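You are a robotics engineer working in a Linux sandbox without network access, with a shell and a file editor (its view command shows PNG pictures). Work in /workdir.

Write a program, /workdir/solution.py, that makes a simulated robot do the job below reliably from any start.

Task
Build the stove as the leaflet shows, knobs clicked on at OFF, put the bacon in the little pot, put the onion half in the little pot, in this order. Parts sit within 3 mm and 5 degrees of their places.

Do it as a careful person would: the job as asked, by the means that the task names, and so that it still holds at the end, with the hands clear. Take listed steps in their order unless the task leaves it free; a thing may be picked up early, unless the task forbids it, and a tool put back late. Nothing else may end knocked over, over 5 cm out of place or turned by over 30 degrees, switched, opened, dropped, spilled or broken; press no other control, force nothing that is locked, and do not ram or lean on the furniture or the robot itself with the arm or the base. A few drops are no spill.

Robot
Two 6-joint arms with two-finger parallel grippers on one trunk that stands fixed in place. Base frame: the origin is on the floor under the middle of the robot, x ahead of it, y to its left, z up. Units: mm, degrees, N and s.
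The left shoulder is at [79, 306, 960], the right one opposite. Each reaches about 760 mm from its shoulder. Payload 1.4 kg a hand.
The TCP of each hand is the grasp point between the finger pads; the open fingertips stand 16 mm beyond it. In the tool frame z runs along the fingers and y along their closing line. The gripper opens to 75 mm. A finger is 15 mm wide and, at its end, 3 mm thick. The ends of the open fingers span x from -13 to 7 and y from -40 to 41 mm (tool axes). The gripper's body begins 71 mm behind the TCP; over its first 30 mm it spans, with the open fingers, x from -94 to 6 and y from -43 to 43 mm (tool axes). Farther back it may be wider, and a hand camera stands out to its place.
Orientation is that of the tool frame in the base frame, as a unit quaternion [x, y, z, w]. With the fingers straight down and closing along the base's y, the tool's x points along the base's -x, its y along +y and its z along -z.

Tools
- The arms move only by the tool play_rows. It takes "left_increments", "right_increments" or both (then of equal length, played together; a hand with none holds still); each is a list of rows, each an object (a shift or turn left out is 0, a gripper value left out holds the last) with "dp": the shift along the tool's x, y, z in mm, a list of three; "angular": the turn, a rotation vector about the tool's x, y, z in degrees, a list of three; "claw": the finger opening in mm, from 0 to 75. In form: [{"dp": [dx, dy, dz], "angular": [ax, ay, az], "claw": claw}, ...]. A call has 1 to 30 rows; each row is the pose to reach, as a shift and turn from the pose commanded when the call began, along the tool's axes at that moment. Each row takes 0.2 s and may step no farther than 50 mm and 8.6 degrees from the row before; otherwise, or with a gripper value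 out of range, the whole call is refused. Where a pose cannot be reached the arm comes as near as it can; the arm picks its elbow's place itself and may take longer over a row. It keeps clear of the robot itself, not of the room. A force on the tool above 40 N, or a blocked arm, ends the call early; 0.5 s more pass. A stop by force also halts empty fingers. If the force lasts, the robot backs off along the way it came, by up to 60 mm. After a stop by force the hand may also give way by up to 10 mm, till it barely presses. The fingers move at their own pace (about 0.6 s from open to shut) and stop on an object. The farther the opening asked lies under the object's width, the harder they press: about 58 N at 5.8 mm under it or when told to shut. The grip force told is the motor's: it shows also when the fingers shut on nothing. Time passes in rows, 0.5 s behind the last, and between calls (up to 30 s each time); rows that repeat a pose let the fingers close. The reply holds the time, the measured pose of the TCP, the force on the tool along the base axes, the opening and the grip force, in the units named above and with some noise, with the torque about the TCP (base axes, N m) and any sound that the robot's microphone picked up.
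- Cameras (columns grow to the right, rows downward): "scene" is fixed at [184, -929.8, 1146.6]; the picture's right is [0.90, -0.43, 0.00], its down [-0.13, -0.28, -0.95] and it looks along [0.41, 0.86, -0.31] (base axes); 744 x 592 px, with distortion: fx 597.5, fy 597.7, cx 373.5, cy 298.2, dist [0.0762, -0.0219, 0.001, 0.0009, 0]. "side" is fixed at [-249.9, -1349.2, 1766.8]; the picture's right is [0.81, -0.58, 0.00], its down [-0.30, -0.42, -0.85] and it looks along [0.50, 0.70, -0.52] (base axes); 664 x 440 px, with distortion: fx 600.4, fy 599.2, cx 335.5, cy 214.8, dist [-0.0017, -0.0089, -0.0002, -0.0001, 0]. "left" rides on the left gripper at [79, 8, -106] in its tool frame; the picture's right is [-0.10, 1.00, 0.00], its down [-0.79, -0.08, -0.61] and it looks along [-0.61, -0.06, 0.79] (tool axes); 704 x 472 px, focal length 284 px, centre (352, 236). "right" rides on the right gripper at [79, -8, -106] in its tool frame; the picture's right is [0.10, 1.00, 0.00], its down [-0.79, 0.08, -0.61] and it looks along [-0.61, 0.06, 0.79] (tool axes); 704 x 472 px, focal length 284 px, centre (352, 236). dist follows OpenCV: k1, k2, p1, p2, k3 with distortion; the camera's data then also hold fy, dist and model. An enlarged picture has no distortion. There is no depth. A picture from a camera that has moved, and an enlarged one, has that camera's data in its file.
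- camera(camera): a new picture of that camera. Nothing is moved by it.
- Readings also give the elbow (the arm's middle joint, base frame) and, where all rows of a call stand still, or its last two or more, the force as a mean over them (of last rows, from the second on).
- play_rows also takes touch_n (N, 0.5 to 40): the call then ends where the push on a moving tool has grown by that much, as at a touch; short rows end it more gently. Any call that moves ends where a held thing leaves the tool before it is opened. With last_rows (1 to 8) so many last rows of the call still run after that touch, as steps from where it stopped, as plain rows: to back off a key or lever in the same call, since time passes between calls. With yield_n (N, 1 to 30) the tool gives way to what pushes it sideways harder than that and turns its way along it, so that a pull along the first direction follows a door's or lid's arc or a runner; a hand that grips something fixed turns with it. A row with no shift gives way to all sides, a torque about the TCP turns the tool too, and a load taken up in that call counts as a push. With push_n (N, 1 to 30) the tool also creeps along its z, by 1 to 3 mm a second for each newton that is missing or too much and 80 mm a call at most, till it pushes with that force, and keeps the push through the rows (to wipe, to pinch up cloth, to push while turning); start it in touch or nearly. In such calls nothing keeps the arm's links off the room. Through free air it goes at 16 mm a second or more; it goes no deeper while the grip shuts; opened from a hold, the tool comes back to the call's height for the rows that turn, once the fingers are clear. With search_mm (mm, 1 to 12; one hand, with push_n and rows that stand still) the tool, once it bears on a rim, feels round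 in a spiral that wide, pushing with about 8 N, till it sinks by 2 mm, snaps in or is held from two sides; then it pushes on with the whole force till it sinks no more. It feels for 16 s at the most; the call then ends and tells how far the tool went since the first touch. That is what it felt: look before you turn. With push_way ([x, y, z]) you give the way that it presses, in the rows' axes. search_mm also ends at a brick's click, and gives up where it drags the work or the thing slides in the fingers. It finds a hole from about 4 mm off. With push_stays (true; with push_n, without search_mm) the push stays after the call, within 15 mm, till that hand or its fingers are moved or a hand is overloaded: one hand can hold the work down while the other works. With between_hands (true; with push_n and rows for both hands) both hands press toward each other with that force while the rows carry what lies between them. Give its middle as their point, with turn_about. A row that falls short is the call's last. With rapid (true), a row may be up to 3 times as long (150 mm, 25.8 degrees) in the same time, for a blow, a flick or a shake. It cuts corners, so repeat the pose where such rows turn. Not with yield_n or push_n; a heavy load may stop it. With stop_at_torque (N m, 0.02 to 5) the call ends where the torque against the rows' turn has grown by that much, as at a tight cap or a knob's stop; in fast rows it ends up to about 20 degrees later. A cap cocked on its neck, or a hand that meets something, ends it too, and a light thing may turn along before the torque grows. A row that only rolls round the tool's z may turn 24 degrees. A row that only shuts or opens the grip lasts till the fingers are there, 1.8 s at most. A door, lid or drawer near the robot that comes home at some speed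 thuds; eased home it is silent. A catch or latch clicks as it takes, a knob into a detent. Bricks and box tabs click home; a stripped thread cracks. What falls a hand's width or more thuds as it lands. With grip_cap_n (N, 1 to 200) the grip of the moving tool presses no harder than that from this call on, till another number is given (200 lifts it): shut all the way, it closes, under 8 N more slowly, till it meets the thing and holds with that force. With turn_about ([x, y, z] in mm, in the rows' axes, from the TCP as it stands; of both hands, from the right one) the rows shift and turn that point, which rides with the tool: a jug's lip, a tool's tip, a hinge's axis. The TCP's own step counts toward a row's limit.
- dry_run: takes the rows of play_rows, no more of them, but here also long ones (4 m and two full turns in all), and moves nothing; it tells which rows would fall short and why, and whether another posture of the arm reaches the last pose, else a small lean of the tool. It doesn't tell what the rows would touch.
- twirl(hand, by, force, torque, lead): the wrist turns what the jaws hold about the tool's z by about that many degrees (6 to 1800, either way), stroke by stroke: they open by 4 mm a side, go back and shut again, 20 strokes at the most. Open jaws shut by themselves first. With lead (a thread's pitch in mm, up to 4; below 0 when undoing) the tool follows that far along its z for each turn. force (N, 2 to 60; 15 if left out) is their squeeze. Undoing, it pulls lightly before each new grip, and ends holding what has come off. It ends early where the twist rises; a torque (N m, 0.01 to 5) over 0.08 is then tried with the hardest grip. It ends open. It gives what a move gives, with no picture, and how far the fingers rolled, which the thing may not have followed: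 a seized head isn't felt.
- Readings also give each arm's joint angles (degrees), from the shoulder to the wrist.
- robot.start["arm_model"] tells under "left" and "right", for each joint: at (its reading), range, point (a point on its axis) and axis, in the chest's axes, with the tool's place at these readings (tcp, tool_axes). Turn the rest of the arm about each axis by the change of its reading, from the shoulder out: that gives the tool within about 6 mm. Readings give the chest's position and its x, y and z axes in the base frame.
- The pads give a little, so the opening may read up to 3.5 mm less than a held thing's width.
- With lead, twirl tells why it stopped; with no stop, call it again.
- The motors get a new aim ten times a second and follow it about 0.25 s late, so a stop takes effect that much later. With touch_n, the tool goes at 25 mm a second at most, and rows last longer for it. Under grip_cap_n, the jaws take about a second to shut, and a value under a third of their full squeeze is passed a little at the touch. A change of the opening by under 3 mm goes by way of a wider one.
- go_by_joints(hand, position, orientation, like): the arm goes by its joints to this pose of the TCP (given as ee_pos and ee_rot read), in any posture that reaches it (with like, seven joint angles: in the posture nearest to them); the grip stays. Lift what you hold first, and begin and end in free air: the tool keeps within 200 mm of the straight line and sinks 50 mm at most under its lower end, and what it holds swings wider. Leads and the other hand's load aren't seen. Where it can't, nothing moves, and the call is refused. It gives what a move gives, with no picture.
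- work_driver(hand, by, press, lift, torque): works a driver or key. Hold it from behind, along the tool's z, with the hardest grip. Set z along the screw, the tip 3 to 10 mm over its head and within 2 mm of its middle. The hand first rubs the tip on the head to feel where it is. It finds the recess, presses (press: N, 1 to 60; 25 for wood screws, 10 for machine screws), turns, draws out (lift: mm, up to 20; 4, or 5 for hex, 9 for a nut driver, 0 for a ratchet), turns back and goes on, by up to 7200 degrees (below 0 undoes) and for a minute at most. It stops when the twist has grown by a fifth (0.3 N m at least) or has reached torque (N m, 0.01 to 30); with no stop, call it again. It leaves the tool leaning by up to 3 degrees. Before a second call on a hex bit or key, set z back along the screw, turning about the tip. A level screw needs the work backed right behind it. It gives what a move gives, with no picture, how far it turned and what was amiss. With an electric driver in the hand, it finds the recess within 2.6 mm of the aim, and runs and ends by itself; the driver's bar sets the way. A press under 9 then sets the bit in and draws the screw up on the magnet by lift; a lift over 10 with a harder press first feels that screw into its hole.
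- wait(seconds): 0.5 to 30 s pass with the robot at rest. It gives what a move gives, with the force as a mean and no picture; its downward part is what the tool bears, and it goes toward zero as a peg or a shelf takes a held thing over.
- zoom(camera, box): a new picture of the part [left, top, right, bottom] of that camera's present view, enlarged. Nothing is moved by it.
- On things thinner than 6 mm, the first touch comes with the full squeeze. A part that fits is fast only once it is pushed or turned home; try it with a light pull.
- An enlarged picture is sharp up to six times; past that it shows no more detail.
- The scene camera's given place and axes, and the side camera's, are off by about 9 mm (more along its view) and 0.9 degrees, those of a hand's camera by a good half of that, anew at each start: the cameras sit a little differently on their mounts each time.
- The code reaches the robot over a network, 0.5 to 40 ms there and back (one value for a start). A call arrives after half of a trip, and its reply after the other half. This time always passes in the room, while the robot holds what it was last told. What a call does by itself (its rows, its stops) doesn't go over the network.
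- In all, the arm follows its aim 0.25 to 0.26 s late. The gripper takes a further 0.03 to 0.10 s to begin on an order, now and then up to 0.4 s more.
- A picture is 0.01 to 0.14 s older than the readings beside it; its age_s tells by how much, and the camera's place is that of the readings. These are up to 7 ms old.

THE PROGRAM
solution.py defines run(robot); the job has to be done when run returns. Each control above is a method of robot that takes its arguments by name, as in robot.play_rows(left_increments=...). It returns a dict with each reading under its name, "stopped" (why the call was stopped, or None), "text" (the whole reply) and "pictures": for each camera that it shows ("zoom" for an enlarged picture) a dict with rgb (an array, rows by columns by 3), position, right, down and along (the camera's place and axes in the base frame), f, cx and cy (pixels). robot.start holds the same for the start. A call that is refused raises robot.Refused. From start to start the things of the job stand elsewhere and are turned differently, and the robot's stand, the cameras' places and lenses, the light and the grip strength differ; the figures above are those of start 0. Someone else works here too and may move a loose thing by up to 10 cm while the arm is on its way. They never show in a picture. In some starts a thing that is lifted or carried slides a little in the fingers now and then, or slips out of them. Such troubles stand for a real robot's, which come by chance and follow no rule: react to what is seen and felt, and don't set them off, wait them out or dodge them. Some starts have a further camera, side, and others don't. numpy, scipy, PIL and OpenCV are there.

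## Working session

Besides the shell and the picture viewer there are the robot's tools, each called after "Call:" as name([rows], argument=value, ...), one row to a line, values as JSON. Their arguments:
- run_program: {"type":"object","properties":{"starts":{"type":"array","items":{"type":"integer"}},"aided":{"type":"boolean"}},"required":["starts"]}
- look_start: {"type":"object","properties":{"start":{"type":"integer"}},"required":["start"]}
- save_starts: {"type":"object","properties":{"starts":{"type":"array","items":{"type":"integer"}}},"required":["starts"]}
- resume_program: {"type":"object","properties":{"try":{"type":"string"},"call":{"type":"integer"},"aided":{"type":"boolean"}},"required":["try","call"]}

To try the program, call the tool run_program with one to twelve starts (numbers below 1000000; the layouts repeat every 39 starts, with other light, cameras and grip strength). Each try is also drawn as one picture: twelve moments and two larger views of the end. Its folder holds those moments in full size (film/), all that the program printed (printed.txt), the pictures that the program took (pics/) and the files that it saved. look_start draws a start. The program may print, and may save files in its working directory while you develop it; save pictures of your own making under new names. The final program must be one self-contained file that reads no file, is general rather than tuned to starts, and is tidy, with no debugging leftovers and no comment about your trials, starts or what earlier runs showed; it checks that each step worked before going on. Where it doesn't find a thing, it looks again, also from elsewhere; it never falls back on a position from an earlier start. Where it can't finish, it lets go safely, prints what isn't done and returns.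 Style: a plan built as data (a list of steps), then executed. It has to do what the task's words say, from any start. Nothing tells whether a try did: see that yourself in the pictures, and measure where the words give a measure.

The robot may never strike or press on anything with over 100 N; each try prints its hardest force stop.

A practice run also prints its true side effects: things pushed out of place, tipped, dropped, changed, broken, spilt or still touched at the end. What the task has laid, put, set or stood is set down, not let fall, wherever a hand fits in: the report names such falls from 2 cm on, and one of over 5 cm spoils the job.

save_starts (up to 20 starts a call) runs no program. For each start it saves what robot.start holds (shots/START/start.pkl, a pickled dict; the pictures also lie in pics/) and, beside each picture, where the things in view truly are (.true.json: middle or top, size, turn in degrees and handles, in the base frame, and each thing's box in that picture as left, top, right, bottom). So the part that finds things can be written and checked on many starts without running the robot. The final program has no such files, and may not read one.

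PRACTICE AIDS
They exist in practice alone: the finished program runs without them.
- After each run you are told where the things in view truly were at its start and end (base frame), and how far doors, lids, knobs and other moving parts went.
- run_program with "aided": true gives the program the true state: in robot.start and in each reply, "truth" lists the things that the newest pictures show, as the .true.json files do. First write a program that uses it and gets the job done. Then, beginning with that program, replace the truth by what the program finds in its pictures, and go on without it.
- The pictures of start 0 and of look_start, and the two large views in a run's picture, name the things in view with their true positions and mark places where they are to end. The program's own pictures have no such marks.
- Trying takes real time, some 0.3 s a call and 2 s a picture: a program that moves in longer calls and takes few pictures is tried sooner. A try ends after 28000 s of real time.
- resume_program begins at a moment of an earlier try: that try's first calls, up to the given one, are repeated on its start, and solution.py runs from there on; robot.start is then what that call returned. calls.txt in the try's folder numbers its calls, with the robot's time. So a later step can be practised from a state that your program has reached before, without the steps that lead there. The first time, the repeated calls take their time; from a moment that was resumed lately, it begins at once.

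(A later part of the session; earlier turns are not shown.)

```bash
cd /workdir; cat src/55_scene.py src/45_gripper.py
```

```text
# ---------------------------------------------------------------- what stands where

ROBOT_BLOCKS = [Block(shift(39), 866, (125, 434), 10)] + [
    Block(pose(None, shoulder(side)), 100, radius=70) for side in SIDES.values()]
WORKTOP = 740.0
FAR = (3000.0, 3000.0)


class Thing:
    """A part: loose, with its pose in the base frame, or built in, with its pose on the stove.

    For each time that it did not sit right, misses holds the pose of the hand that let it go and how far it was off.
    """

    def __init__(self, kind, frame):
        self.kind, self.frame, self.let_go_by, self.misses = kind, frame, HOME, []


def beside(block, points):
    """How far points lie outside a block's outline, and how high above its top."""
    local = carry(inverse(block.frame), points)
    outside = np.abs(local[..., :2]) - block.half
    distance = np.linalg.norm(np.maximum(outside, 0), axis=-1) + np.minimum(outside.max(-1), 0) - block.radius
    return np.abs(distance) - block.wall if block.wall else distance, local[..., 2] - block.top


def placed(blocks, frame):
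    return [block._replace(frame=frame @ block.frame) for block in blocks]


def gaps(blocks, tools, points, enough=30.0):
    """The gap between each block and points (with their padding) that ride with each of the tool poses."""
    world = points[:, :3] @ tools[:, :3, :3].transpose(0, 2, 1) + tools[:, None, :3, 3]
    result = np.full((len(blocks), len(tools)), enough)
    x, y, z = world.transpose(2, 0, 1).astype(np.float32)
    margin = (points[:, 3] + enough).astype(np.float32)
    for row, block in zip(result, blocks):
        (a, b, c), (cx, cy, cz) = block.frame[:3, 2].tolist(), block.frame[:3, 3].tolist()
        size = math.hypot(*block.half) + block.radius + block.wall + margin + 40 * math.hypot(a, b)
        near = ((np.abs(x - cx) < size) & (np.abs(y - cy) < size)
                & (a * x + b * y + c * z < a * cx + b * cy + c * cz + block.top + margin))
        which, point = np.nonzero(near)
        np.minimum.at(row, which, np.maximum(*beside(block, world[which, point])) - points[point, 3])
    return result


class Scene:
    """All that the robot knows of the table."""

    def __init__(self, calibration):
        self.calibration, self.boards, self.loose, self.built = calibration, [], [], []

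    @property
    def stove(self):
        return self.calibration.stove

    @property
    def table(self):
        return self.stove[2, 3] - STOVE_HEIGHT

    @property
    def pot(self):
        return next(thing for thing in self.built if thing.kind is POT)

    def things(self, *without):
        """Kind and pose in the base frame of each part."""
        return ([(thing.kind, thing.frame) for thing in self.loose if thing not in without]
                + [(thing.kind, self.stove @ thing.frame) for thing in self.built if thing not in without])

    def build_in(self, thing, seat):
        self.loose.remove(thing)
        self.built.append(thing)
        thing.frame = seat

    def lacking(self, name=None):
        """How many parts, or how many of that name, are not known."""
        known = [kind.name for kind, _ in self.things()]
        return sum(number - known.count(kinds[0].name) for kinds, number in PARTS if name in (None, kinds[0].name))

    def taken(self, kind, frame):
        """Whether a known part is in the way of one that would lie there."""
        return any(length((place - frame)[:2, 3]) < 0.82 * (other.radius + kind.radius)
                   for other, place in self.things()
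                   if other.name == kind.name or place[2, 3] + other.height > frame[2, 3] + 4)

    def bodies(self, *without):
        return [(kind.shape, frame) for kind, frame in self.things(*without)]

    def extent(self):
        """Two corners of the part of the table that the stove and the boards take up."""
        corners = np.vstack([carry(self.stove, rectangle(*STOVE_HALF, 0))]
                            + [carry(board, rectangle(*BOARD_HALF, 0)) for board in self.boards])
        return corners.min(0)[:2], corners.max(0)[:2]

    def blocks(self, without=None):
        """All obstacles. The hand stays in front of the leaflet and the clutter, and near the boards."""
        low, high = self.extent()
        blocks = ROBOT_BLOCKS + placed(STOVE_BLOCKS, self.stove) + [
            Block(HOME, self.table, FAR),
            Block(pose(rot_y(-63), (high[0] + 25, 0, self.table)), 0, FAR),
            Block(pose(rot_x(90), (0, high[1] + 170, 0)), 0, FAR),
            Block(pose(rot_x(-90), (0, low[1] - 300, 0)), 0, FAR)]
        for board in self.boards:
            blocks += placed(BOARD_BLOCKS, board)
        for kind, frame in self.things(without):
            blocks += placed(kind.blocks, frame)
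        return blocks

    def ledges(self):
        """The level faces over the table on which a part may lie: the boards, the stove and what is built on it."""
        built = [Block(self.stove @ thing.frame, POT_FLOOR if thing.kind is POT else thing.kind.height,
                       radius=thing.kind.radius) for thing in self.built if thing.kind.name not in FOOD]
        return [BOARD_BLOCKS[0]._replace(frame=at) for at in self.boards] + placed(STOVE_BLOCKS, self.stove) + built

    def grounded(self, places):
        """Points on the surface at these places (x, y)."""
        points = np.concatenate([places, np.full_like(places[..., :1], self.table)], -1)
        for ledge in self.ledges():
            points[..., 2] = np.where(beside(ledge, points)[0] < 0, ledge.frame[2, 3] + ledge.top, points[..., 2])
        return points

    def rests(self, kind, place, yaw):
        """The poses in which a part may lie about there: flat, or leaning on a board's edge."""
        round_about = self.grounded(place[:2] + np.vstack([circle(11, 0), 0 * UP])[:, :2])
        frames = [pose(rot_z(yaw), (*place[:2], level)) for level in np.unique(round_about[:, 2])]
        for ledge in self.ledges()[:len(self.boards)]:
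            distance, *steps = beside(ledge, np.r_[place[:2], 0] + np.eye(4, 3, -1)[:3])[0]
            outward = unit(np.r_[np.array(steps) - distance, 0])
            profile = kind.shape.edges[:, :3] @ np.c_[outward @ rot_z(yaw), UP]
            extent = -profile[profile[:, 1] < BOARD_HEIGHT - 1, 0].min()
            for lean in range(3, 40) if -8 < distance < extent + 3 else ():
                away, height = (profile @ rot_z(lean)[:2, :2]).T
                if (height[away < -np.clip(distance, 2, extent - 3)] - height.min() > BOARD_HEIGHT - 0.3).all():
                    rotation = turn(np.cross(UP, outward) * lean) @ rot_z(yaw)
                    frames.append(pose(rotation, (*place[:2], self.table - height.min())))
                    break
        return frames

    def free_spots(self, thing):
        """Flat places between and on the boards where a part can be set down for a while."""
        low, high = self.extent()
        radius = thing.kind.radius
        spots = self.grounded(floor_grid(low + [radius - 35, radius], high - radius, 30).reshape(-1, 2))
        rim = self.grounded(spots[:, None, :2] + circle(radius + 6, 0)[:, :2])
        free = (np.ptp(rim[..., 2], axis=1) < 1) & (spots[:, 2] < self.table + 2 * BOARD_HEIGHT)
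        for block in self.blocks(thing):
            distance, height = beside(block, spots)
            free &= (distance > radius + (14 if thing.kind is not POT else 26)) | (height > -1) | (
                (height > -BOARD_HEIGHT - 1) & (distance > radius + 6))
        return spots[free]


# ---------------------------------------------------------------- the gripper

# A finger's corners in the tool frame, with y counted from its pad.
FINGER_FRONT = np.array([(6, 0, 14.1), (6, 2.6, 14.1), (5.6, 7.6, -11.9), (6.6, 23.5, -52.9)])
FINGER_BACK = np.array([(-6.8, 0, 14.1), (-43.5, 1.7, -28.2), (-95, 0, -53)])
OPEN = 75.0


def on_finger(points, width, side):
    return (np.asarray(points, float) + [0, width / 2, 0]) * [1, side, 1]


def finger_edges(width):
    """The edges of both fingers that the hand's camera sees."""
    shape, facing = Shape(1.5), (1, 0, -1)
    for side in (-1, 1):
        corners = on_finger(np.vstack([FINGER_BACK[1::-1], FINGER_FRONT]), width, side)
        for i in range(5):
            shape.line(corners[i], corners[i + 1], facing, facing, spacing=0.7 if i == 2 else None)
    return shape


def gripper_mask(view, tool, width):
    """The pixels that the hand itself covers."""
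    hulls = [[(x, y, z) for x, z in ((8, -61), (8, -100), (-95, -72), (-95, -100)) for y in (-62, 62)]]
    for side in (-1, 1):
        waist = [FINGER_FRONT[2], (6, 0, -12), (-30, 0, -12)]
        hulls.append(on_finger([*FINGER_FRONT[:2], FINGER_BACK[0], *waist], width, side))
        hulls.append(on_finger([*waist, FINGER_FRONT[3], (6, 0, -62), (6, 23, -72), *FINGER_BACK[1:], (-95, 0, -62)],
                               width, side))
    mask = np.ones(view.rgb.shape[:2], np.uint8)
    for hull in hulls:
        pixels = np.clip(view.project(carry(tool, hull)), -20000, 20000).astype(np.int32)
        cv2.fillConvexPoly(mask, cv2.convexHull(pixels), 0)
    return (cv2.distanceTransform(mask, cv2.DIST_L2, 3) < view.f / 90 + 1).astype(np.uint8)


def camera_mount(picture, nominal, width):
    """The camera's true pose in the tool frame, from where the open fingers show in its picture."""
    view, fingers = View(picture, nominal), [(finger_edges(width), HOME)]
    depths = [pose(None, nominal[:3, 2] * depth) for depth in range(-12, 13, 3)]
    fits = [refine([view], fingers, HOME, spread(5, 0.4), reach=1.5, start=frame)
            for _, frame in slide(view, fingers, depths, 14, grain=0.5, keep=4)]
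    return inverse(max(fits, key=lambda fit: fit.score).frame) @ nominal


def hand_points(width):
    """Rows of point (tool frame) and padding that stand for the hand with its camera."""
    rows = []
    for side, z in itertools.product((-1, 1), (16, 12, 8, *range(3, -54, -7))):
        thickness = np.interp(-z, -FINGER_FRONT[1:, 2], FINGER_FRONT[1:, 1])
        back = np.interp(-z, (-16, 28, 41, 53), (-6.8, -43.5, -62, -95))
        section = [(x, thickness, z) for x in np.linspace(6, back, 1 + math.ceil((6 - back) / 14))]
        rows += [(*point, 0.0) for point in on_finger([*section, (6, 0, z), (back, 0, z)], width, side)]
    rows += [(x, y, -66, 6) for x in (2, -44, -90) for y in range(-56, 57, 16)]
    rows += [(x, 0, -113, 12) for x in (20, 40, 60)]
    rows += [(87 + x, y, -111 + z, 6) for x, z in ((-16, -2), (16, 2), (2, -16), (-2, 16)) for y in (-19, 0, 19)]
    return np.array(rows + [(-44, 0, z, 40) for z in (-110, -166, -240)] + [(-95, 0, -180, 45)])
```

View /workdir/view/s.png

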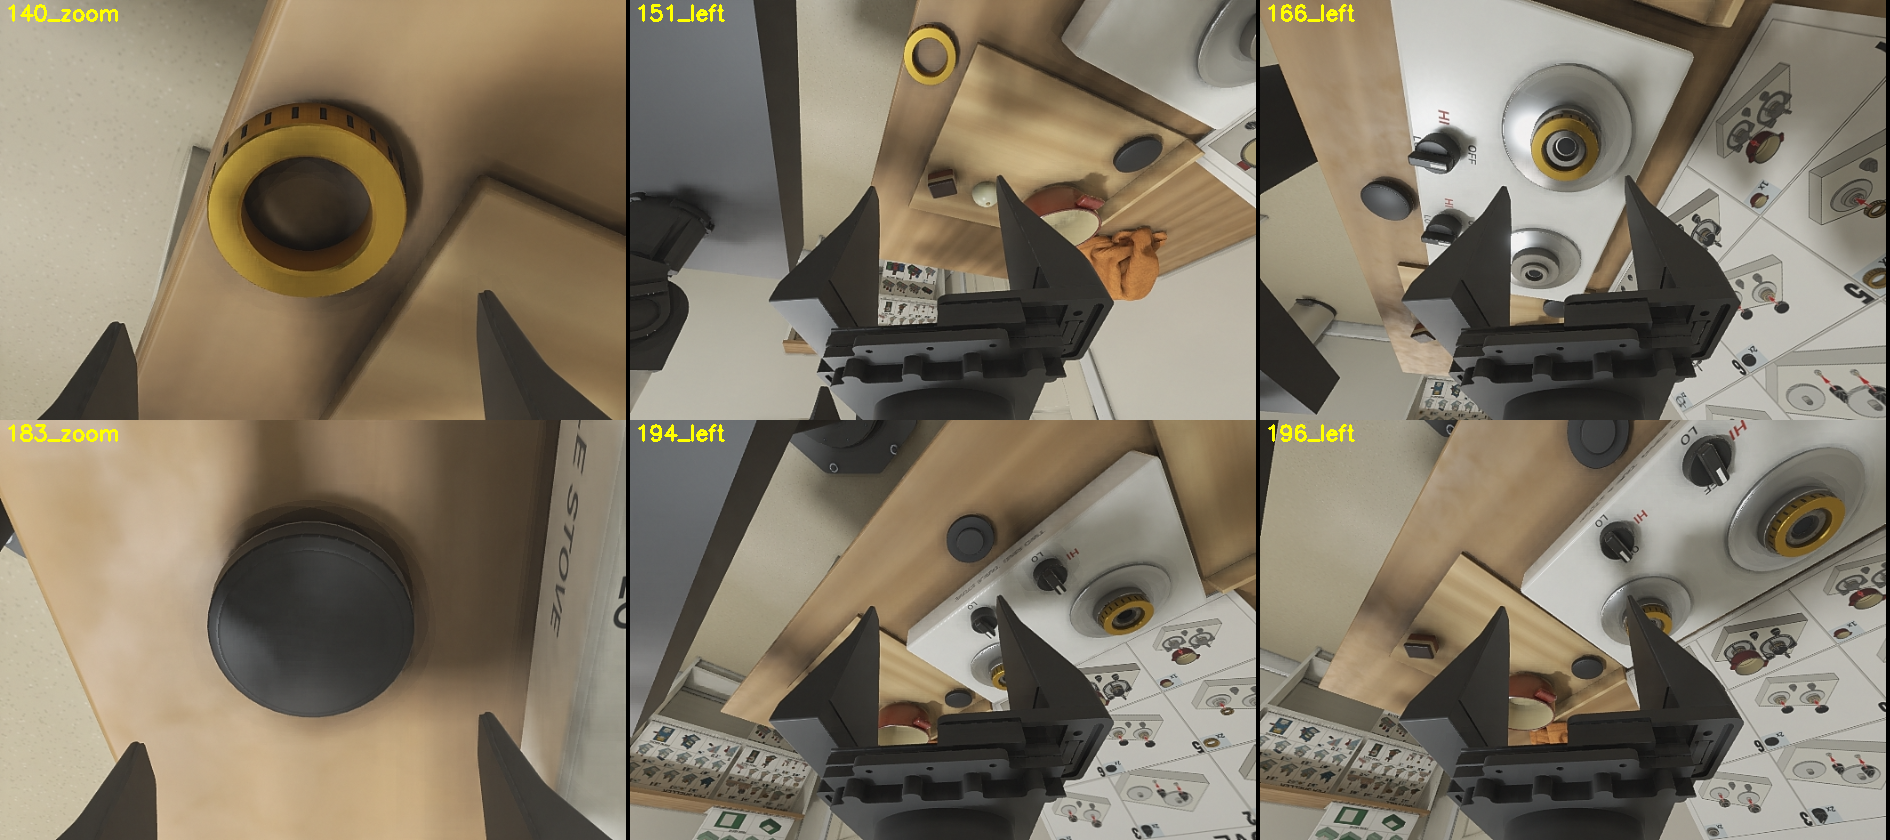

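```bash
cd /workdir; for d in runs/0[345]*; do n=$(grep -c "left the tool" $d/printed.txt 2>/dev/null); if [ "$n" != 0 ] && [ -n "$n" ]; then echo "$d $n $(grep -o 'row [0-9]*.*left the tool' $d/printed.txt | grep -o 'row [0-9]*' | tr '\n' ' ') | $( [ -f $d/dbg.txt ] && awk '/STEP/{s=$0} /TROUBLE.*left the tool/{print s}' $d/dbg.txt | cut -c1-60 | tr '\n' ';') nd=$(grep -c 'not done' $d/printed.txt)"; fi; done; ls -d runs/0[345]* | wc -l; cat dev/inject.py; cat dev/debug.py | head -120
```

```text
runs/030_start39 1 row 17  | STEP put an alloy base on the left tube 213.77; nd=11
runs/030_start48 1 row 9  | STEP put an alloy base on the left tube 249.66; nd=0
runs/032_start78 1 row 8  | STEP put an alloy base on the left tube 258.57; nd=0
runs/034_start79 1 row 12  | STEP put an alloy base on the right tube 239.92; nd=0
runs/034_start81 1 row 12  | STEP put a pan support round the right burner 393.64; nd=0
runs/034_start86 1 row 11  | STEP put an alloy base on the right tube 289.31; nd=0
runs/034_start91 1 row 10  | STEP put an alloy base on the right tube 263.41; nd=0
runs/036_start29 1 row 9  |  nd=0
runs/036_start36 1 row 9  |  nd=0
runs/037_start68 3 row 10 row 10 row 11  | STEP put an alloy base on the left tube 232.21;STEP put a pan support round the right burner 538.63;STEP put a pan support round the right burner 597.57; nd=0
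runs/038_start167 1 row 9  | STEP put an alloy base on the left tube 277.49; nd=0
runs/038_start196 1 row 9  | STEP put an alloy base on the left tube 308.01; nd=0
runs/039_start162 1 row 12  | STEP put a black cover on the right ring 451.29; nd=0
runs/039_start196 4 row 9 row 9 row 9 row 13  | STEP put an alloy base on the left tube 235.10;STEP put a brass ring on the left base 347.89;STEP put a pan support round the right burner 662.72;STEP put a pan support round the right burner 676.76; nd=0
runs/039_start197 2 row 9 row 10  | STEP put an alloy base on the left tube 268.70;STEP put a brass ring on the right base 476.46; nd=0
runs/040_start241 1 row 11  | STEP put a pan support round the right burner 548.08; nd=0
runs/040_start250 2 row 9 row 12  | STEP put a black cover on the left ring 433.61;STEP put a pan support round the left burner 681.86; nd=0
runs/042_start273 1 row 14  |  nd=0
runs/042_start275 1 row 27  |  nd=4
runs/046_start325 2 row 9 row 8  | STEP put the little pot on the right support 411.23;STEP put the little pot on the right support 498.22; nd=0
runs/047_start341 1 row 12  | STEP put a brass ring on the right base 362.88; nd=4
runs/047_start357 1 row 12  | STEP put a pan support round the right burner 467.98; nd=0
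runs/048_start431 1 row 11  | STEP put a black cover on the left ring 443.88; nd=0
runs/050_start468 1 row 12  | STEP put the little pot on the right support 1069.83; nd=0
runs/050_start481 2 row 10 row 9  | STEP put a brass ring on the right base 326.25;STEP put a black cover on the left ring 363.56; nd=0
runs/051_start509 1 row 15  | STEP put the little pot on the right support 490.75; nd=0
runs/051_start541 1 row 9  | STEP put a brass ring on the left base 291.51; nd=0
runs/052_start546 1 row 19  |  nd=0
runs/052_start555 2 row 9 row 13  |  nd=8
195
_set_down=Builder.set_down; _done=set(); _PROBES=PROBES
def set_down(self,leg):
    global PROBES
    k=leg.arm.held.kind; PROBES=_PROBES
    if leg.final and k.name in (RING.name,COVER.name) and leg.landing[0,3]>0 and k.name not in _done:
        _done.add(k.name); a=math.radians(np.random.default_rng(int(abs(self.scene.stove[0,3])*1000)+len(_done)).uniform(-60,60))
        PROBES=((6*math.cos(a),6*math.sin(a),0),); debug_note('INJECT',k.name,PROBES)
    return _set_down(self,leg)
Builder.set_down=set_down
import pickle,time
np.set_printoptions(precision=2,suppress=True,linewidth=200)
DBG=dict(follow=[],looks=[],notes=[])
def debug_follow(arm,motors,ways,path,push):
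    DBG['follow'].append(dict(h=arm.hand,want=motors,ways=ways,got=arm.motors.copy(),order=arm.order.copy(),path=np.array(path),held=arm.held.kind.name if arm.held else None,grip=arm.grip,push=push,trim=arm.trim.copy(),clock=arm.reply['clock'],force=arm.reply[arm.hand+'_wrist_force']))
def debug_look(arm,view,picture,reply):
    view.truth=reply.get('truth')
    view.index=len(DBG['looks'])
    DBG['looks'].append(dict(h=arm.hand,pic={k:(v if k!='rgb' else cv2.imencode('.png',v)[1]) for k,v in picture.items()},angles=view.angles,frame=view.frame.copy(),width=arm.width,mount=arm.mount,tool=arm.tool,truth=view.truth))
def debug_save(robot,**more):
    pickle.dump(dict({k:v for k,v in DBG.items() if k!='file'},start=robot.start,**more),open('log.pkl','wb'))
def debug_note(*what):
    def fmt(x):
        if isinstance(x,(float,np.floating)): return '%.2f'%x
        if isinstance(x,(list,tuple)): return '('+' '.join(fmt(y) for y in x)+')'
        return str(x)
    line=' '.join(fmt(x) for x in what); DBG['notes'].append(line)
    if DBG.get('echo'): print(line)
    if DBG.get('file'): DBG['file'].write(line+'\n'); DBG['file'].flush()
def debug_play(arm,reply):
    extra=[l for l in reply['text'].splitlines() if not l.startswith(('clock','left_','right_','chest ','left joints','right joints','stops so far','truth'))]
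    if reply['stopped'] or extra: debug_note('   REPLY',reply['stopped'],extra,[k for k in reply if not k.startswith(('clock','left','right','chest ','text','stopped','pictures','truth'))])
def debug_start(robot):
    DBG['file']=open('dbg.txt','w'); DBG['t0']=time.time(); DBG['fits']=[]; return Spy(robot)
def debug_fit(what,view,kind,fit,expected,others,axes=None):
    d=difference(fit.frame,expected)
    if axes is not None: d=np.kron(np.eye(2),axes[:3,:3]).T@d
    debug_note('  ',what,'#%d'%view.index,kind.name,fit.score,int(fit.count),d,'lean',lean_of(fit.frame),'z',fit.frame[2,3])
    if what=='check' and getattr(view,'truth',None): debug_truth(view.truth,kind,fit,expected,axes)
    if 'fits' in DBG: DBG['fits'].append(dict(what=what,i=view.index,kind=KINDS_BY_NAME(kind),frame=fit.frame,expected=expected,view=view.frame.copy(),score=fit.score,others=[(SHAPE_INDEX(s),f) for s,f in others]))
ALLK=[KNOB,BASE,RING,COVER,SUPPORT,POT,ONION,BACON,BACON_ON_SIDE,BACON_ON_END]
def KINDS_BY_NAME(kind): return [k is kind for k in ALLK].index(True)
def SHAPE_INDEX(shape): return ([k.shape is shape for k in ALLK]+[shape is STOVE,True]).index(True)
class Spy:
    def __init__(s,robot): s.r=robot; s.start=robot.start; s.Refused=robot.Refused; DBG['calls']=[]
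    def __getattr__(s,name):
        def call(**kw):
            rep=getattr(s.r,name)(**kw); DBG['calls'].append((name,kw,{k:v for k,v in rep.items() if k!='pictures'})); return rep
        return call
TRUE_NAMES={'alloy base':'alloy ring base','black cover':'black flame cover','brass ring':'brass flame ring','knob':'stove knob'}
def debug_truth(T,kind,fit,expected,stove):
    try:
        if isinstance(T,dict): T=T.get('things',T)
        st=[t for t in T if t['name']=='table stove'][0]; S=pose(rot_z(st['yaw']),(*st['centre'][:2],792))
        if stove is None: return
        want=inverse(stove)@expected
        c=[(carry(inverse(S),t['centre'])-want[:3,3],t) for t in T if t['name']==TRUE_NAMES.get(kind.name,kind.name) and 'centre' in t]
        d,t=min(c,key=lambda p:length(p[0][:2]))
        debug_note('      TRUE',kind.name,d[:2],'z',t['centre'][2],'yaw',float(wrap(t['yaw']-st['yaw']-yaw_of(want),kind.period or 1)),'tilt',t['tilt'])
    except Exception as e: debug_note('      no truth',repr(e))
_run=run
def run(robot):
    try: _run(robot)
    finally: debug_save(robot)
```

```bash
cd /workdir; cat src/10_geometry.py src/20_shapes_core.py src/30_vision_core.py
```

```text
# ---------------------------------------------------------------- geometry

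UP = np.array([0.0, 0.0, 1.0])


def turn(vector):
    """Rotation matrix of a rotation vector given in degrees."""
    return cv2.Rodrigues(np.radians(np.asarray(vector, float)))[0]


def rot_x(angle):
    c, s = math.cos(math.radians(angle)), math.sin(math.radians(angle))
    return np.array([[1, 0, 0], [0, c, -s], [0, s, c]])


def rot_y(angle):
    c, s = math.cos(math.radians(angle)), math.sin(math.radians(angle))
    return np.array([[c, 0, s], [0, 1, 0], [-s, 0, c]])


def rot_z(angle):
    c, s = math.cos(math.radians(angle)), math.sin(math.radians(angle))
    return np.array([[c, -s, 0], [s, c, 0], [0, 0, 1]])


def pointing(azimuth, tilt):
    """Tool axes with the fingers down, leant by tilt towards the azimuth and closing across it."""
    return rot_z(azimuth) @ rot_y(180 - tilt)


def turn_of(rotation):
    """Rotation vector, in degrees, of a rotation matrix."""
    return np.degrees(Rotation.from_matrix(rotation).as_rotvec())


def pose(rotation=None, position=None):
    result = np.eye(4)
    if rotation is not None:
        result[:3, :3] = rotation
    if position is not None:
        result[:3, 3] = position
    return result


def shift(x=0.0, y=0.0, z=0.0):
    return pose(None, (x, y, z))


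def inverse(frame):
    return pose(frame[:3, :3].T, -frame[:3, :3].T @ frame[:3, 3])


def carry(frame, points):
    return np.asarray(points, float) @ frame[:3, :3].T + frame[:3, 3]


def nudged(frame, step):
    """The frame shifted by step[:3] and turned about its own origin by step[3:], in the outer axes."""
    return pose(turn(step[3:]) @ frame[:3, :3], frame[:3, 3] + step[:3])


def difference(frame, start):
    """The step that nudged() needs to take start to frame."""
    return np.r_[frame[:3, 3] - start[:3, 3], turn_of(frame[:3, :3] @ start[:3, :3].T)]


def lever(axes, offset):
    """How a point at an offset shifts and turns for each step along and about the axes."""
    return np.block([[axes, np.radians(np.cross(axes.T, offset).T)], [np.zeros((3, 3)), axes]])


def unit(vectors):
    return vectors / np.maximum(np.linalg.norm(vectors, axis=-1, keepdims=True), 1e-9)


def length(vector):
    return float(np.linalg.norm(vector))


def wrap(angle, period=360.0):
    return (angle + period / 2) % period - period / 2


def heading(vector):
    return math.degrees(math.atan2(vector[1], vector[0]))


def yaw_of(frame):
    return heading(frame[:3, 0])


def levelled(frame):
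    return pose(rot_z(yaw_of(frame)), frame[:3, 3])


def lean_of(frame):
    return math.degrees(math.acos(min(1.0, max(-1.0, frame[2, 2]))))


# ---------------------------------------------------------------- shapes

class Shape:
    """A rigid thing in its own frame: the edges that a camera sees, and the solids that hide them.

    An edge sample is a row of: point, tangent, the normals of its two faces, the radius by which it
    is rounded, and its weight as a crease (an outline has the weight 1).
    """

    def __init__(self, spacing):
        self.spacing = spacing
        self.edges = np.zeros((0, 14))
        self.cones = []
        self.solids = []

    def add_edges(self, *columns):
        count = len(columns[0])
        parts = [np.broadcast_to(c, (count, 3)) for c in columns[:4]]
        parts += [np.full((count, 1), float(c)) for c in columns[4:]]
        self.edges = np.vstack([self.edges, np.hstack(parts)])

    def line(self, a, b, normal, other, radius=0.0, crease=1.0, spacing=None):
        a, b = np.asarray(a, float), np.asarray(b, float)
        count = max(1, round(length(b - a) / (spacing or self.spacing)))
        points = a + (np.arange(count)[:, None] + 0.5) / count * (b - a)
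        self.add_edges(points, unit(b - a), normal, other, radius, crease)

    def lathe(self, profile, at=(0, 0, 0), spacing=None):
        """A solid of revolution. Its profile is a closed loop of (radius, height, crease weight) that runs
        outward along the underside, up the outside and inward over the top."""
        at, spacing = np.asarray(at, float), spacing or self.spacing
        loop = np.array(profile, float)
        along = np.roll(loop[:, :2], -1, 0) - loop[:, :2]
        normals = unit(along[:, ::-1] * [1, -1])
        for i, (radius, height, crease) in enumerate(loop):
            if radius > 0 and crease >= 0:
                count = 4 * max(3, round(radius * math.pi / 2 / spacing))
                angle = (np.arange(count) + 0.5) * 2 * math.pi / count
                out = np.c_[np.cos(angle), np.sin(angle), np.zeros(count)]
                faces = [n[0] * out + n[1] * UP for n in (normals[i - 1], normals[i])]
                self.add_edges(at + radius * out + height * UP, np.cross(UP, out), *faces, 0.0, crease)
            if normals[i, 0] > 0.3 and length(along[i]) > 0.6 * spacing:
                self.cones.append((at, loop[i, :2], along[i], normals[i], round(length(along[i]) / spacing)))
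        low, size = loop[:, 1].min(), np.array([loop[:, 0].max(), np.ptp(loop[:, 1])])
        mask = np.zeros((int(size[1] * 4) + 5, int(size[0] * 4) + 3), np.uint8)
        cv2.fillPoly(mask, [np.round((loop[:, :2] - [0, low - 0.5]) * 4).astype(np.int32)], 1)
        inside = cv2.distanceTransform(mask, cv2.DIST_L2, 3) > 2.2

        def hides(points, eye):
            rays = unit(eye - points)
            middle, reach = at + (low + size[1] / 2) * UP, math.hypot(size[0], size[1] / 2)
            nearest = ((middle - points) * rays).sum(1)
            half = reach ** 2 - ((middle - points) ** 2).sum(1) + nearest ** 2
            hit = np.flatnonzero((half > 0) & (nearest + reach > 0))
            half = np.sqrt(half[hit])
            first, last = np.maximum(nearest[hit] - half, 0.8), np.maximum(nearest[hit] + half, 0.8)
            steps = first[:, None] + (last - first)[:, None] * np.linspace(0, 1, 48) ** 1.3
            probe = points[hit, None] + rays[hit, None] * steps[..., None] - at
            col = np.minimum(np.hypot(probe[..., 0], probe[..., 1]) * 4 + 0.5, mask.shape[1] - 1)
            row = np.clip((probe[..., 2] - low + 0.5) * 4 + 0.5, 0, mask.shape[0] - 1)
            hidden = np.zeros(len(points), bool)
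            hidden[hit] = inside[row.astype(int), col.astype(int)].any(1)
            return hidden

        self.solids.append(hides)
        return self

    def prism(self, outline, low, high, frame=np.eye(4), radius=0.0, crease=1.0, foot=True):
        """A convex outline (counter-clockwise, in the frame's x and y) drawn out from low to high."""
        outline = np.array(outline, float)
        sides = unit((np.roll(outline, -1, 0) - outline)[:, ::-1] * [1, -1])
        before = np.roll(sides, 1, 0)
        core = outline - radius * (sides + before) / (1 + (sides * before).sum(1, keepdims=True))
        rotation = frame[:3, :3]
        normals, axis = np.c_[sides, np.zeros(len(sides))] @ rotation.T, rotation[:, 2]
        bottom, top = (carry(frame, np.c_[core, np.full(len(core), z)]) for z in (low + radius, high - radius))
        for i in range(len(core)):
            self.line(bottom[i], top[i], normals[i - 1], normals[i], radius, crease)
            self.line(top[i - 1], top[i], normals[i - 1], axis, radius, crease)
            if foot:
                self.line(bottom[i - 1], bottom[i], normals[i - 1], -axis, radius, crease)
        planes = np.vstack([normals, axis, -axis])
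        offsets = (planes * np.vstack([top, top[0], bottom[0]])).sum(1) + 0.6 * radius - 0.3
        self.solids.append(convex_solid(planes, offsets))
        return self

    def box(self, x, y, z, **more):
        return self.prism([(x[0], y[0]), (x[1], y[0]), (x[1], y[1]), (x[0], y[1])], *z, **more)

    def hides(self, points, eye):
        hidden = np.zeros(len(points), bool)
        for solid in self.solids:
            hidden |= solid(points, eye)
        return hidden

    def contour(self, eye):
        """Points, tangents and weights of the edges in sight from the eye, and for outlines the way out."""
        e = self.edges
        sight = unit(eye - e[:, :3])
        less, more = np.sort([(e[:, 6:9] * sight).sum(1), (e[:, 9:12] * sight).sum(1)], 0)
        between, across = unit(e[:, 6:9] + e[:, 9:12]), np.cross(e[:, 3:6], sight)
        weights = np.where(less > 0, e[:, 13] * np.minimum(more / 0.55, 1) ** 2, more > 0)
        weights *= np.minimum(1.3 * np.linalg.norm(across, axis=1), 1)
        across = unit(across) * np.sign((across * between).sum(1, keepdims=True))
        outline = less[:, None] <= 0
        points = e[:, :3] + e[:, 12:13] * np.where(outline, across, between)
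        rows = [np.c_[points, e[:, 3:6], across * outline, weights]]
        for at, start, along, normal, count in self.cones:
            x, y, z = eye - at
            cosine = (start[0] - normal[1] * (z - start[1]) / normal[0]) / max(math.hypot(x, y), 1e-6)
            if abs(cosine) < 1:
                steps = start + (np.arange(count)[:, None] + 0.5) / count * along
                for side in (-1, 1):
                    angle = math.atan2(y, x) + side * math.acos(cosine)
                    basis = np.array([[math.cos(angle), math.sin(angle), 0], UP])
                    rest = np.r_[unit(along) @ basis, normal @ basis, 1.0]
                    rows.append(np.c_[at + steps @ basis, np.tile(rest, (count, 1))])
        rows = np.vstack(rows)
        rows = rows[rows[:, 9] > 0]
        return rows[~self.hides(rows[:, :3], eye)]


def convex_solid(planes, offsets):
    """The test whether the solid planes @ p <= offsets lies between points and an eye."""
    def hides(points, eye):
        room = offsets - points @ planes.T
        rate = (eye - points) @ planes.T
        meet = room / np.where(np.abs(rate) < 1e-9, 1e-9, rate)
        enters = np.where(rate < 0, meet, 0.0).max(1).clip(0)
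        leaves = np.where(rate >= 0, meet, 1.0).min(1).clip(None, 1)
        return enters < leaves
    return hides


# ---------------------------------------------------------------- fitting shapes to pictures

class View:
    """A picture with its camera. frame is the camera's pose: x right, y down, z along the view."""

    def __init__(self, picture, frame=None, blind=None):
        self.rgb = np.ascontiguousarray(picture["rgb"])
        self.f, self.centre = picture["f"], np.array([picture["cx"], picture["cy"]])
        if picture.get("dist") is not None:
            lens = np.array([[self.f, 0, picture["cx"]], [0, picture.get("fy", self.f), picture["cy"]], [0, 0, 1]])
            ideal = np.array([[self.f, 0, picture["cx"]], [0, self.f, picture["cy"]], [0, 0, 1]])
            self.rgb = cv2.undistort(self.rgb, lens, np.asarray(picture["dist"], float), None, ideal)
        self.frame = camera_frame(picture) if frame is None else frame
        self.size = np.array(self.rgb.shape[1::-1])
        self.blind = np.zeros(self.rgb.shape[:2], np.uint8) if blind is None else blind
        self.blurred, self.colours = {}, None

    @property
    def tones(self):
        return cv2.transform(cv2.LUT(self.rgb, np.log(np.arange(256, dtype=np.float32) + DARKNESS)), TONE_AXES.T)

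    def pixels(self, points):
        """Pixels of points that are given in the camera's own axes."""
        return points[..., :2] / np.maximum(points[..., 2:], 1.0) * self.f + self.centre - HALF_PIXEL

    def project(self, points):
        return self.pixels(carry(inverse(self.frame), points))

    def shows(self, pixels, margin=2):
        inside = ((pixels >= margin) & (pixels <= self.size - 1 - margin)).all(-1)
        whole = np.clip(np.round(pixels), 0, self.size - 1).astype(int)
        return inside & (self.blind[whole[..., 1], whole[..., 0]] == 0)

    def smooth(self, sigma):
        sigma = round(2 * sigma) / 2
        if sigma not in self.blurred:
            self.blurred[sigma] = cv2.GaussianBlur(self.rgb.astype(np.float32) + DARKNESS, (0, 0), max(sigma, 0.5))
        return self.blurred[sigma]

    def contour(self, bodies, others=()):
        """The visible edges of bodies, a list of (shape, pose), in the base frame."""
        eye, rows = self.frame[:3, 3], []
        for i, (shape, frame) in enumerate(bodies):
            part = shape.contour(carry(inverse(frame), eye))
            part[:, :9] = (part[:, :9].reshape(-1, 3) @ frame[:3, :3].T).reshape(-1, 9)
            part[:, :3] += frame[:3, 3]
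            local = carry(inverse(self.frame), part[:, :3])
            part = part[(local[:, 2] > 20) & self.shows(self.pixels(local))]
            for other, place in [*bodies[:i], *bodies[i + 1:], *others]:
                back = inverse(place)
                part = part[~other.hides(carry(back, part[:, :3]), carry(back, eye))]
            rows.append(part)
        return np.vstack(rows)

    def edge_geometry(self, rows):
        """For contour rows: pixels, unit normals there, and pixels along the normal for each mm of shift."""
        local = carry(inverse(self.frame), rows[:, :3])
        sheet = np.cross(local, rows[:, 3:6] @ self.frame[:3, :3])
        sheet /= np.maximum(np.linalg.norm(sheet[:, :2], axis=1, keepdims=True), 1e-9)
        rate = (sheet * self.f / local[:, 2:]) @ self.frame[:3, :3].T
        flip = np.where((rate * rows[:, 6:9]).sum(1, keepdims=True) < 0, -1.0, 1.0)
        return self.pixels(local), sheet[:, :2] * flip, rate * flip

    def edge_strength(self, pixels, normals, step, count):
        """How much the picture changes across the normals, at count steps to either side."""
        line = pixels[:, None] + normals[:, None] * step * np.arange(-count - 1, count + 2)[:, None]
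        aside = normals[:, None, ::-1] * [1, -1] * step * 1.5
        image = self.smooth(0.7 * step)
        samples = [cv2.remap(image, (line + k * aside).astype(np.float32), None, cv2.INTER_LINEAR,
                             borderMode=cv2.BORDER_REPLICATE) for k in (-1, 0, 1)]
        mean = sum(samples) / 3
        level = 0.75 * maximum_filter(mean, (1, 9, 1))[:, 1:-1]
        across = np.linalg.norm((mean[:, 2:] - mean[:, :-2]) / level @ TONE_AXES, axis=2)
        along = np.linalg.norm((samples[2] - samples[0])[:, 1:-1] / level @ TONE_AXES, axis=2) / 1.5
        return np.maximum(across - along, 0) * self.shows(line[:, 1:-1], 1)

    def edge_peaks(self, pixels, normals, step, count):
        """Offsets (px) of the edges near each sample, and how far each is to be believed (0 to 1)."""
        g = self.edge_strength(pixels, normals, step, count + 2)
        left, mid, right = g[:, 1:-3], g[:, 2:-2], g[:, 3:-1]
        peak = (mid > left) & (mid >= right) & (left > 0) & (right > 0)
        fine = np.clip(0.5 * (left - right) / np.minimum(left - 2 * mid + right, -1e-6), -0.5, 0.5)
        sharp = np.maximum(mid - 0.6 * np.minimum(g[:, :-4], g[:, 4:]), 0)
        belief = peak * sharp ** 2 / (sharp ** 2 + FAINT_EDGE ** 2) * (0.6 + 0.4 * np.minimum(sharp / 0.4, 1))
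        return (np.arange(-count, count + 1) + fine) * step, belief


TONE_AXES = np.array([[0.58, 1.2, 0.7], [0.58, 0.0, -1.4], [0.58, -1.2, 0.7]], np.float32)
DARKNESS, FAINT_EDGE = 14, 0.045
HALF_PIXEL = 0.5


def camera_frame(picture):
    axes = np.array([picture["right"], picture["down"], picture["along"]]).T
    return pose(Rotation.from_matrix(axes).as_matrix(), picture["position"])


def spread(mm, degrees):
    """Covariance of a step from its standard deviations (numbers, or one for each axis)."""
    return np.diag(np.r_[np.broadcast_to(mm, 3), np.broadcast_to(degrees, 3)] ** 2.0)


Fit = namedtuple("Fit", "frame score count covariance")


def refine(views, bodies, frame, prior, others=(), reach=3.0, start=None):
    """Move a group of bodies, given as (shape, pose in the group), from frame onto the edges in the views.

    prior is the covariance of the step from frame; reach (mm) is how far off the edges may lie.
    """
    current = frame if start is None else start
    stiffness = np.linalg.inv(prior)
    widths = [reach * 0.5 ** k for k in range(8) if reach * 0.5 ** k > 0.3] + [0.25]
    for width in widths:
        placed = [(shape, current @ inner) for shape, inner in bodies]
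        found = []
        for view in views:
            rows = view.contour(placed, others)
            if len(rows) < 8:
                continue
            pixels, normals, rate = view.edge_geometry(rows)
            scale = np.median(np.linalg.norm(rate, axis=1))
            sigma = max(width * scale, 0.7)
            step = max(1.0, min(sigma / 2, 0.5 * scale))
            offsets, belief = view.edge_peaks(pixels, normals, step, int(3 * sigma / step) + 2)
            jacobian = np.c_[rate, np.radians(np.cross(rows[:, :3] - current[:3, 3], rate))]
            found.append((jacobian / sigma, offsets / sigma, belief, rows[:, 9]))
        if not found:
            return Fit(frame, 0.0, 0, prior)
        gone, step = difference(current, frame), np.zeros(6)
        for _ in range(6):
            normal, pull, matched = stiffness.copy(), -stiffness @ gone, 0.0
            for jacobian, offsets, belief, weights in found:
                near = belief * np.exp(-0.5 * (offsets - (jacobian @ step)[:, None]) ** 2)
                total = near.sum(1)
                trust = weights * total / (total + 0.25) * SAMPLE_WORTH
                normal += (jacobian.T * trust) @ jacobian
                pull += jacobian.T @ (trust * (near * offsets).sum(1) / (total + 1e-9))
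                matched += weights @ near.max(1)
            step = np.linalg.solve(normal, pull)
        current = nudged(current, step)
    count = sum(weights.sum() for *_, weights in found)
    return Fit(current, matched / max(count, 40), count, np.linalg.inv(normal))


SAMPLE_WORTH = 0.5


def edge_field(tones):
    """For each pixel, a vector at twice the angle of the edge there; it is 1 long at a clear edge."""
    gx, gy = (cv2.Sobel(cv2.GaussianBlur(tones, (0, 0), 0.6), cv2.CV_32F, *d, scale=0.25) for d in ((1, 0), (0, 1)))
    xx, yy, xy = (gx * gx).sum(2), (gy * gy).sum(2), (gx * gy).sum(2)
    return np.dstack([xx - yy, 2 * xy]) / (xx + yy + 0.15 ** 2)[..., None]


def slide(view, bodies, frames, reach, others=(), grain=1.0, keep=3):
    """Try each of the frames at all shifts across the view within reach (mm); give the best as (score, frame)."""
    middle = carry(inverse(view.frame), frames[0][:3, 3])
    scale = view.f / max(middle[2], 40.0)
    cell = max(1.0, grain * scale)
    size = np.round(view.size / cell).astype(int)
    seen = cv2.resize((view.blind == 0).astype(np.float32), tuple(size), interpolation=cv2.INTER_AREA) > 0.99
    field = edge_field(cv2.resize(view.tones, tuple(size), interpolation=cv2.INTER_AREA)) * seen[..., None]
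    far = int(reach * scale / cell) + 1
    field = cv2.copyMakeBorder(field.astype(np.float32), far, far, far, far, cv2.BORDER_CONSTANT)
    windows = np.lib.stride_tricks.sliding_window_view(field, (2 * far + 1, 2 * far + 1), (0, 1))
    grid = np.mgrid[-far:far + 1, -far:far + 1]
    penalty = 0.06 * (grid ** 2).sum(0) / far ** 2
    results = []
    for frame in frames:
        rows = view.contour([(shape, frame @ inner) for shape, inner in bodies], others)
        if len(rows) < 8:
            continue
        pixels, normals, _ = view.edge_geometry(rows)
        col, row = np.clip((pixels + 0.5) * size / view.size, 0, size - 1).astype(int).T
        wanted = np.c_[normals[:, 0] ** 2 - normals[:, 1] ** 2, 2 * normals[:, 0] * normals[:, 1]] * rows[:, 9:]
        scores = np.tensordot(wanted.astype(np.float32), windows[row, col], 2) / (rows[:, 9].sum() + 10) - penalty
        tops = np.argwhere(scores >= cv2.dilate(scores, np.ones((5, 5))))
        for top in sorted(tops, key=lambda t: -scores[tuple(t)])[:keep]:
            local = carry(inverse(view.frame), frame[:3, 3])
            moved = local + np.r_[(top[::-1] - far) * cell * local[2] / view.f, 0]
            results.append((scores[tuple(top)], pose(frame[:3, :3], carry(view.frame, moved))))
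    return sorted(results, key=lambda result: -result[0])[:keep]
```

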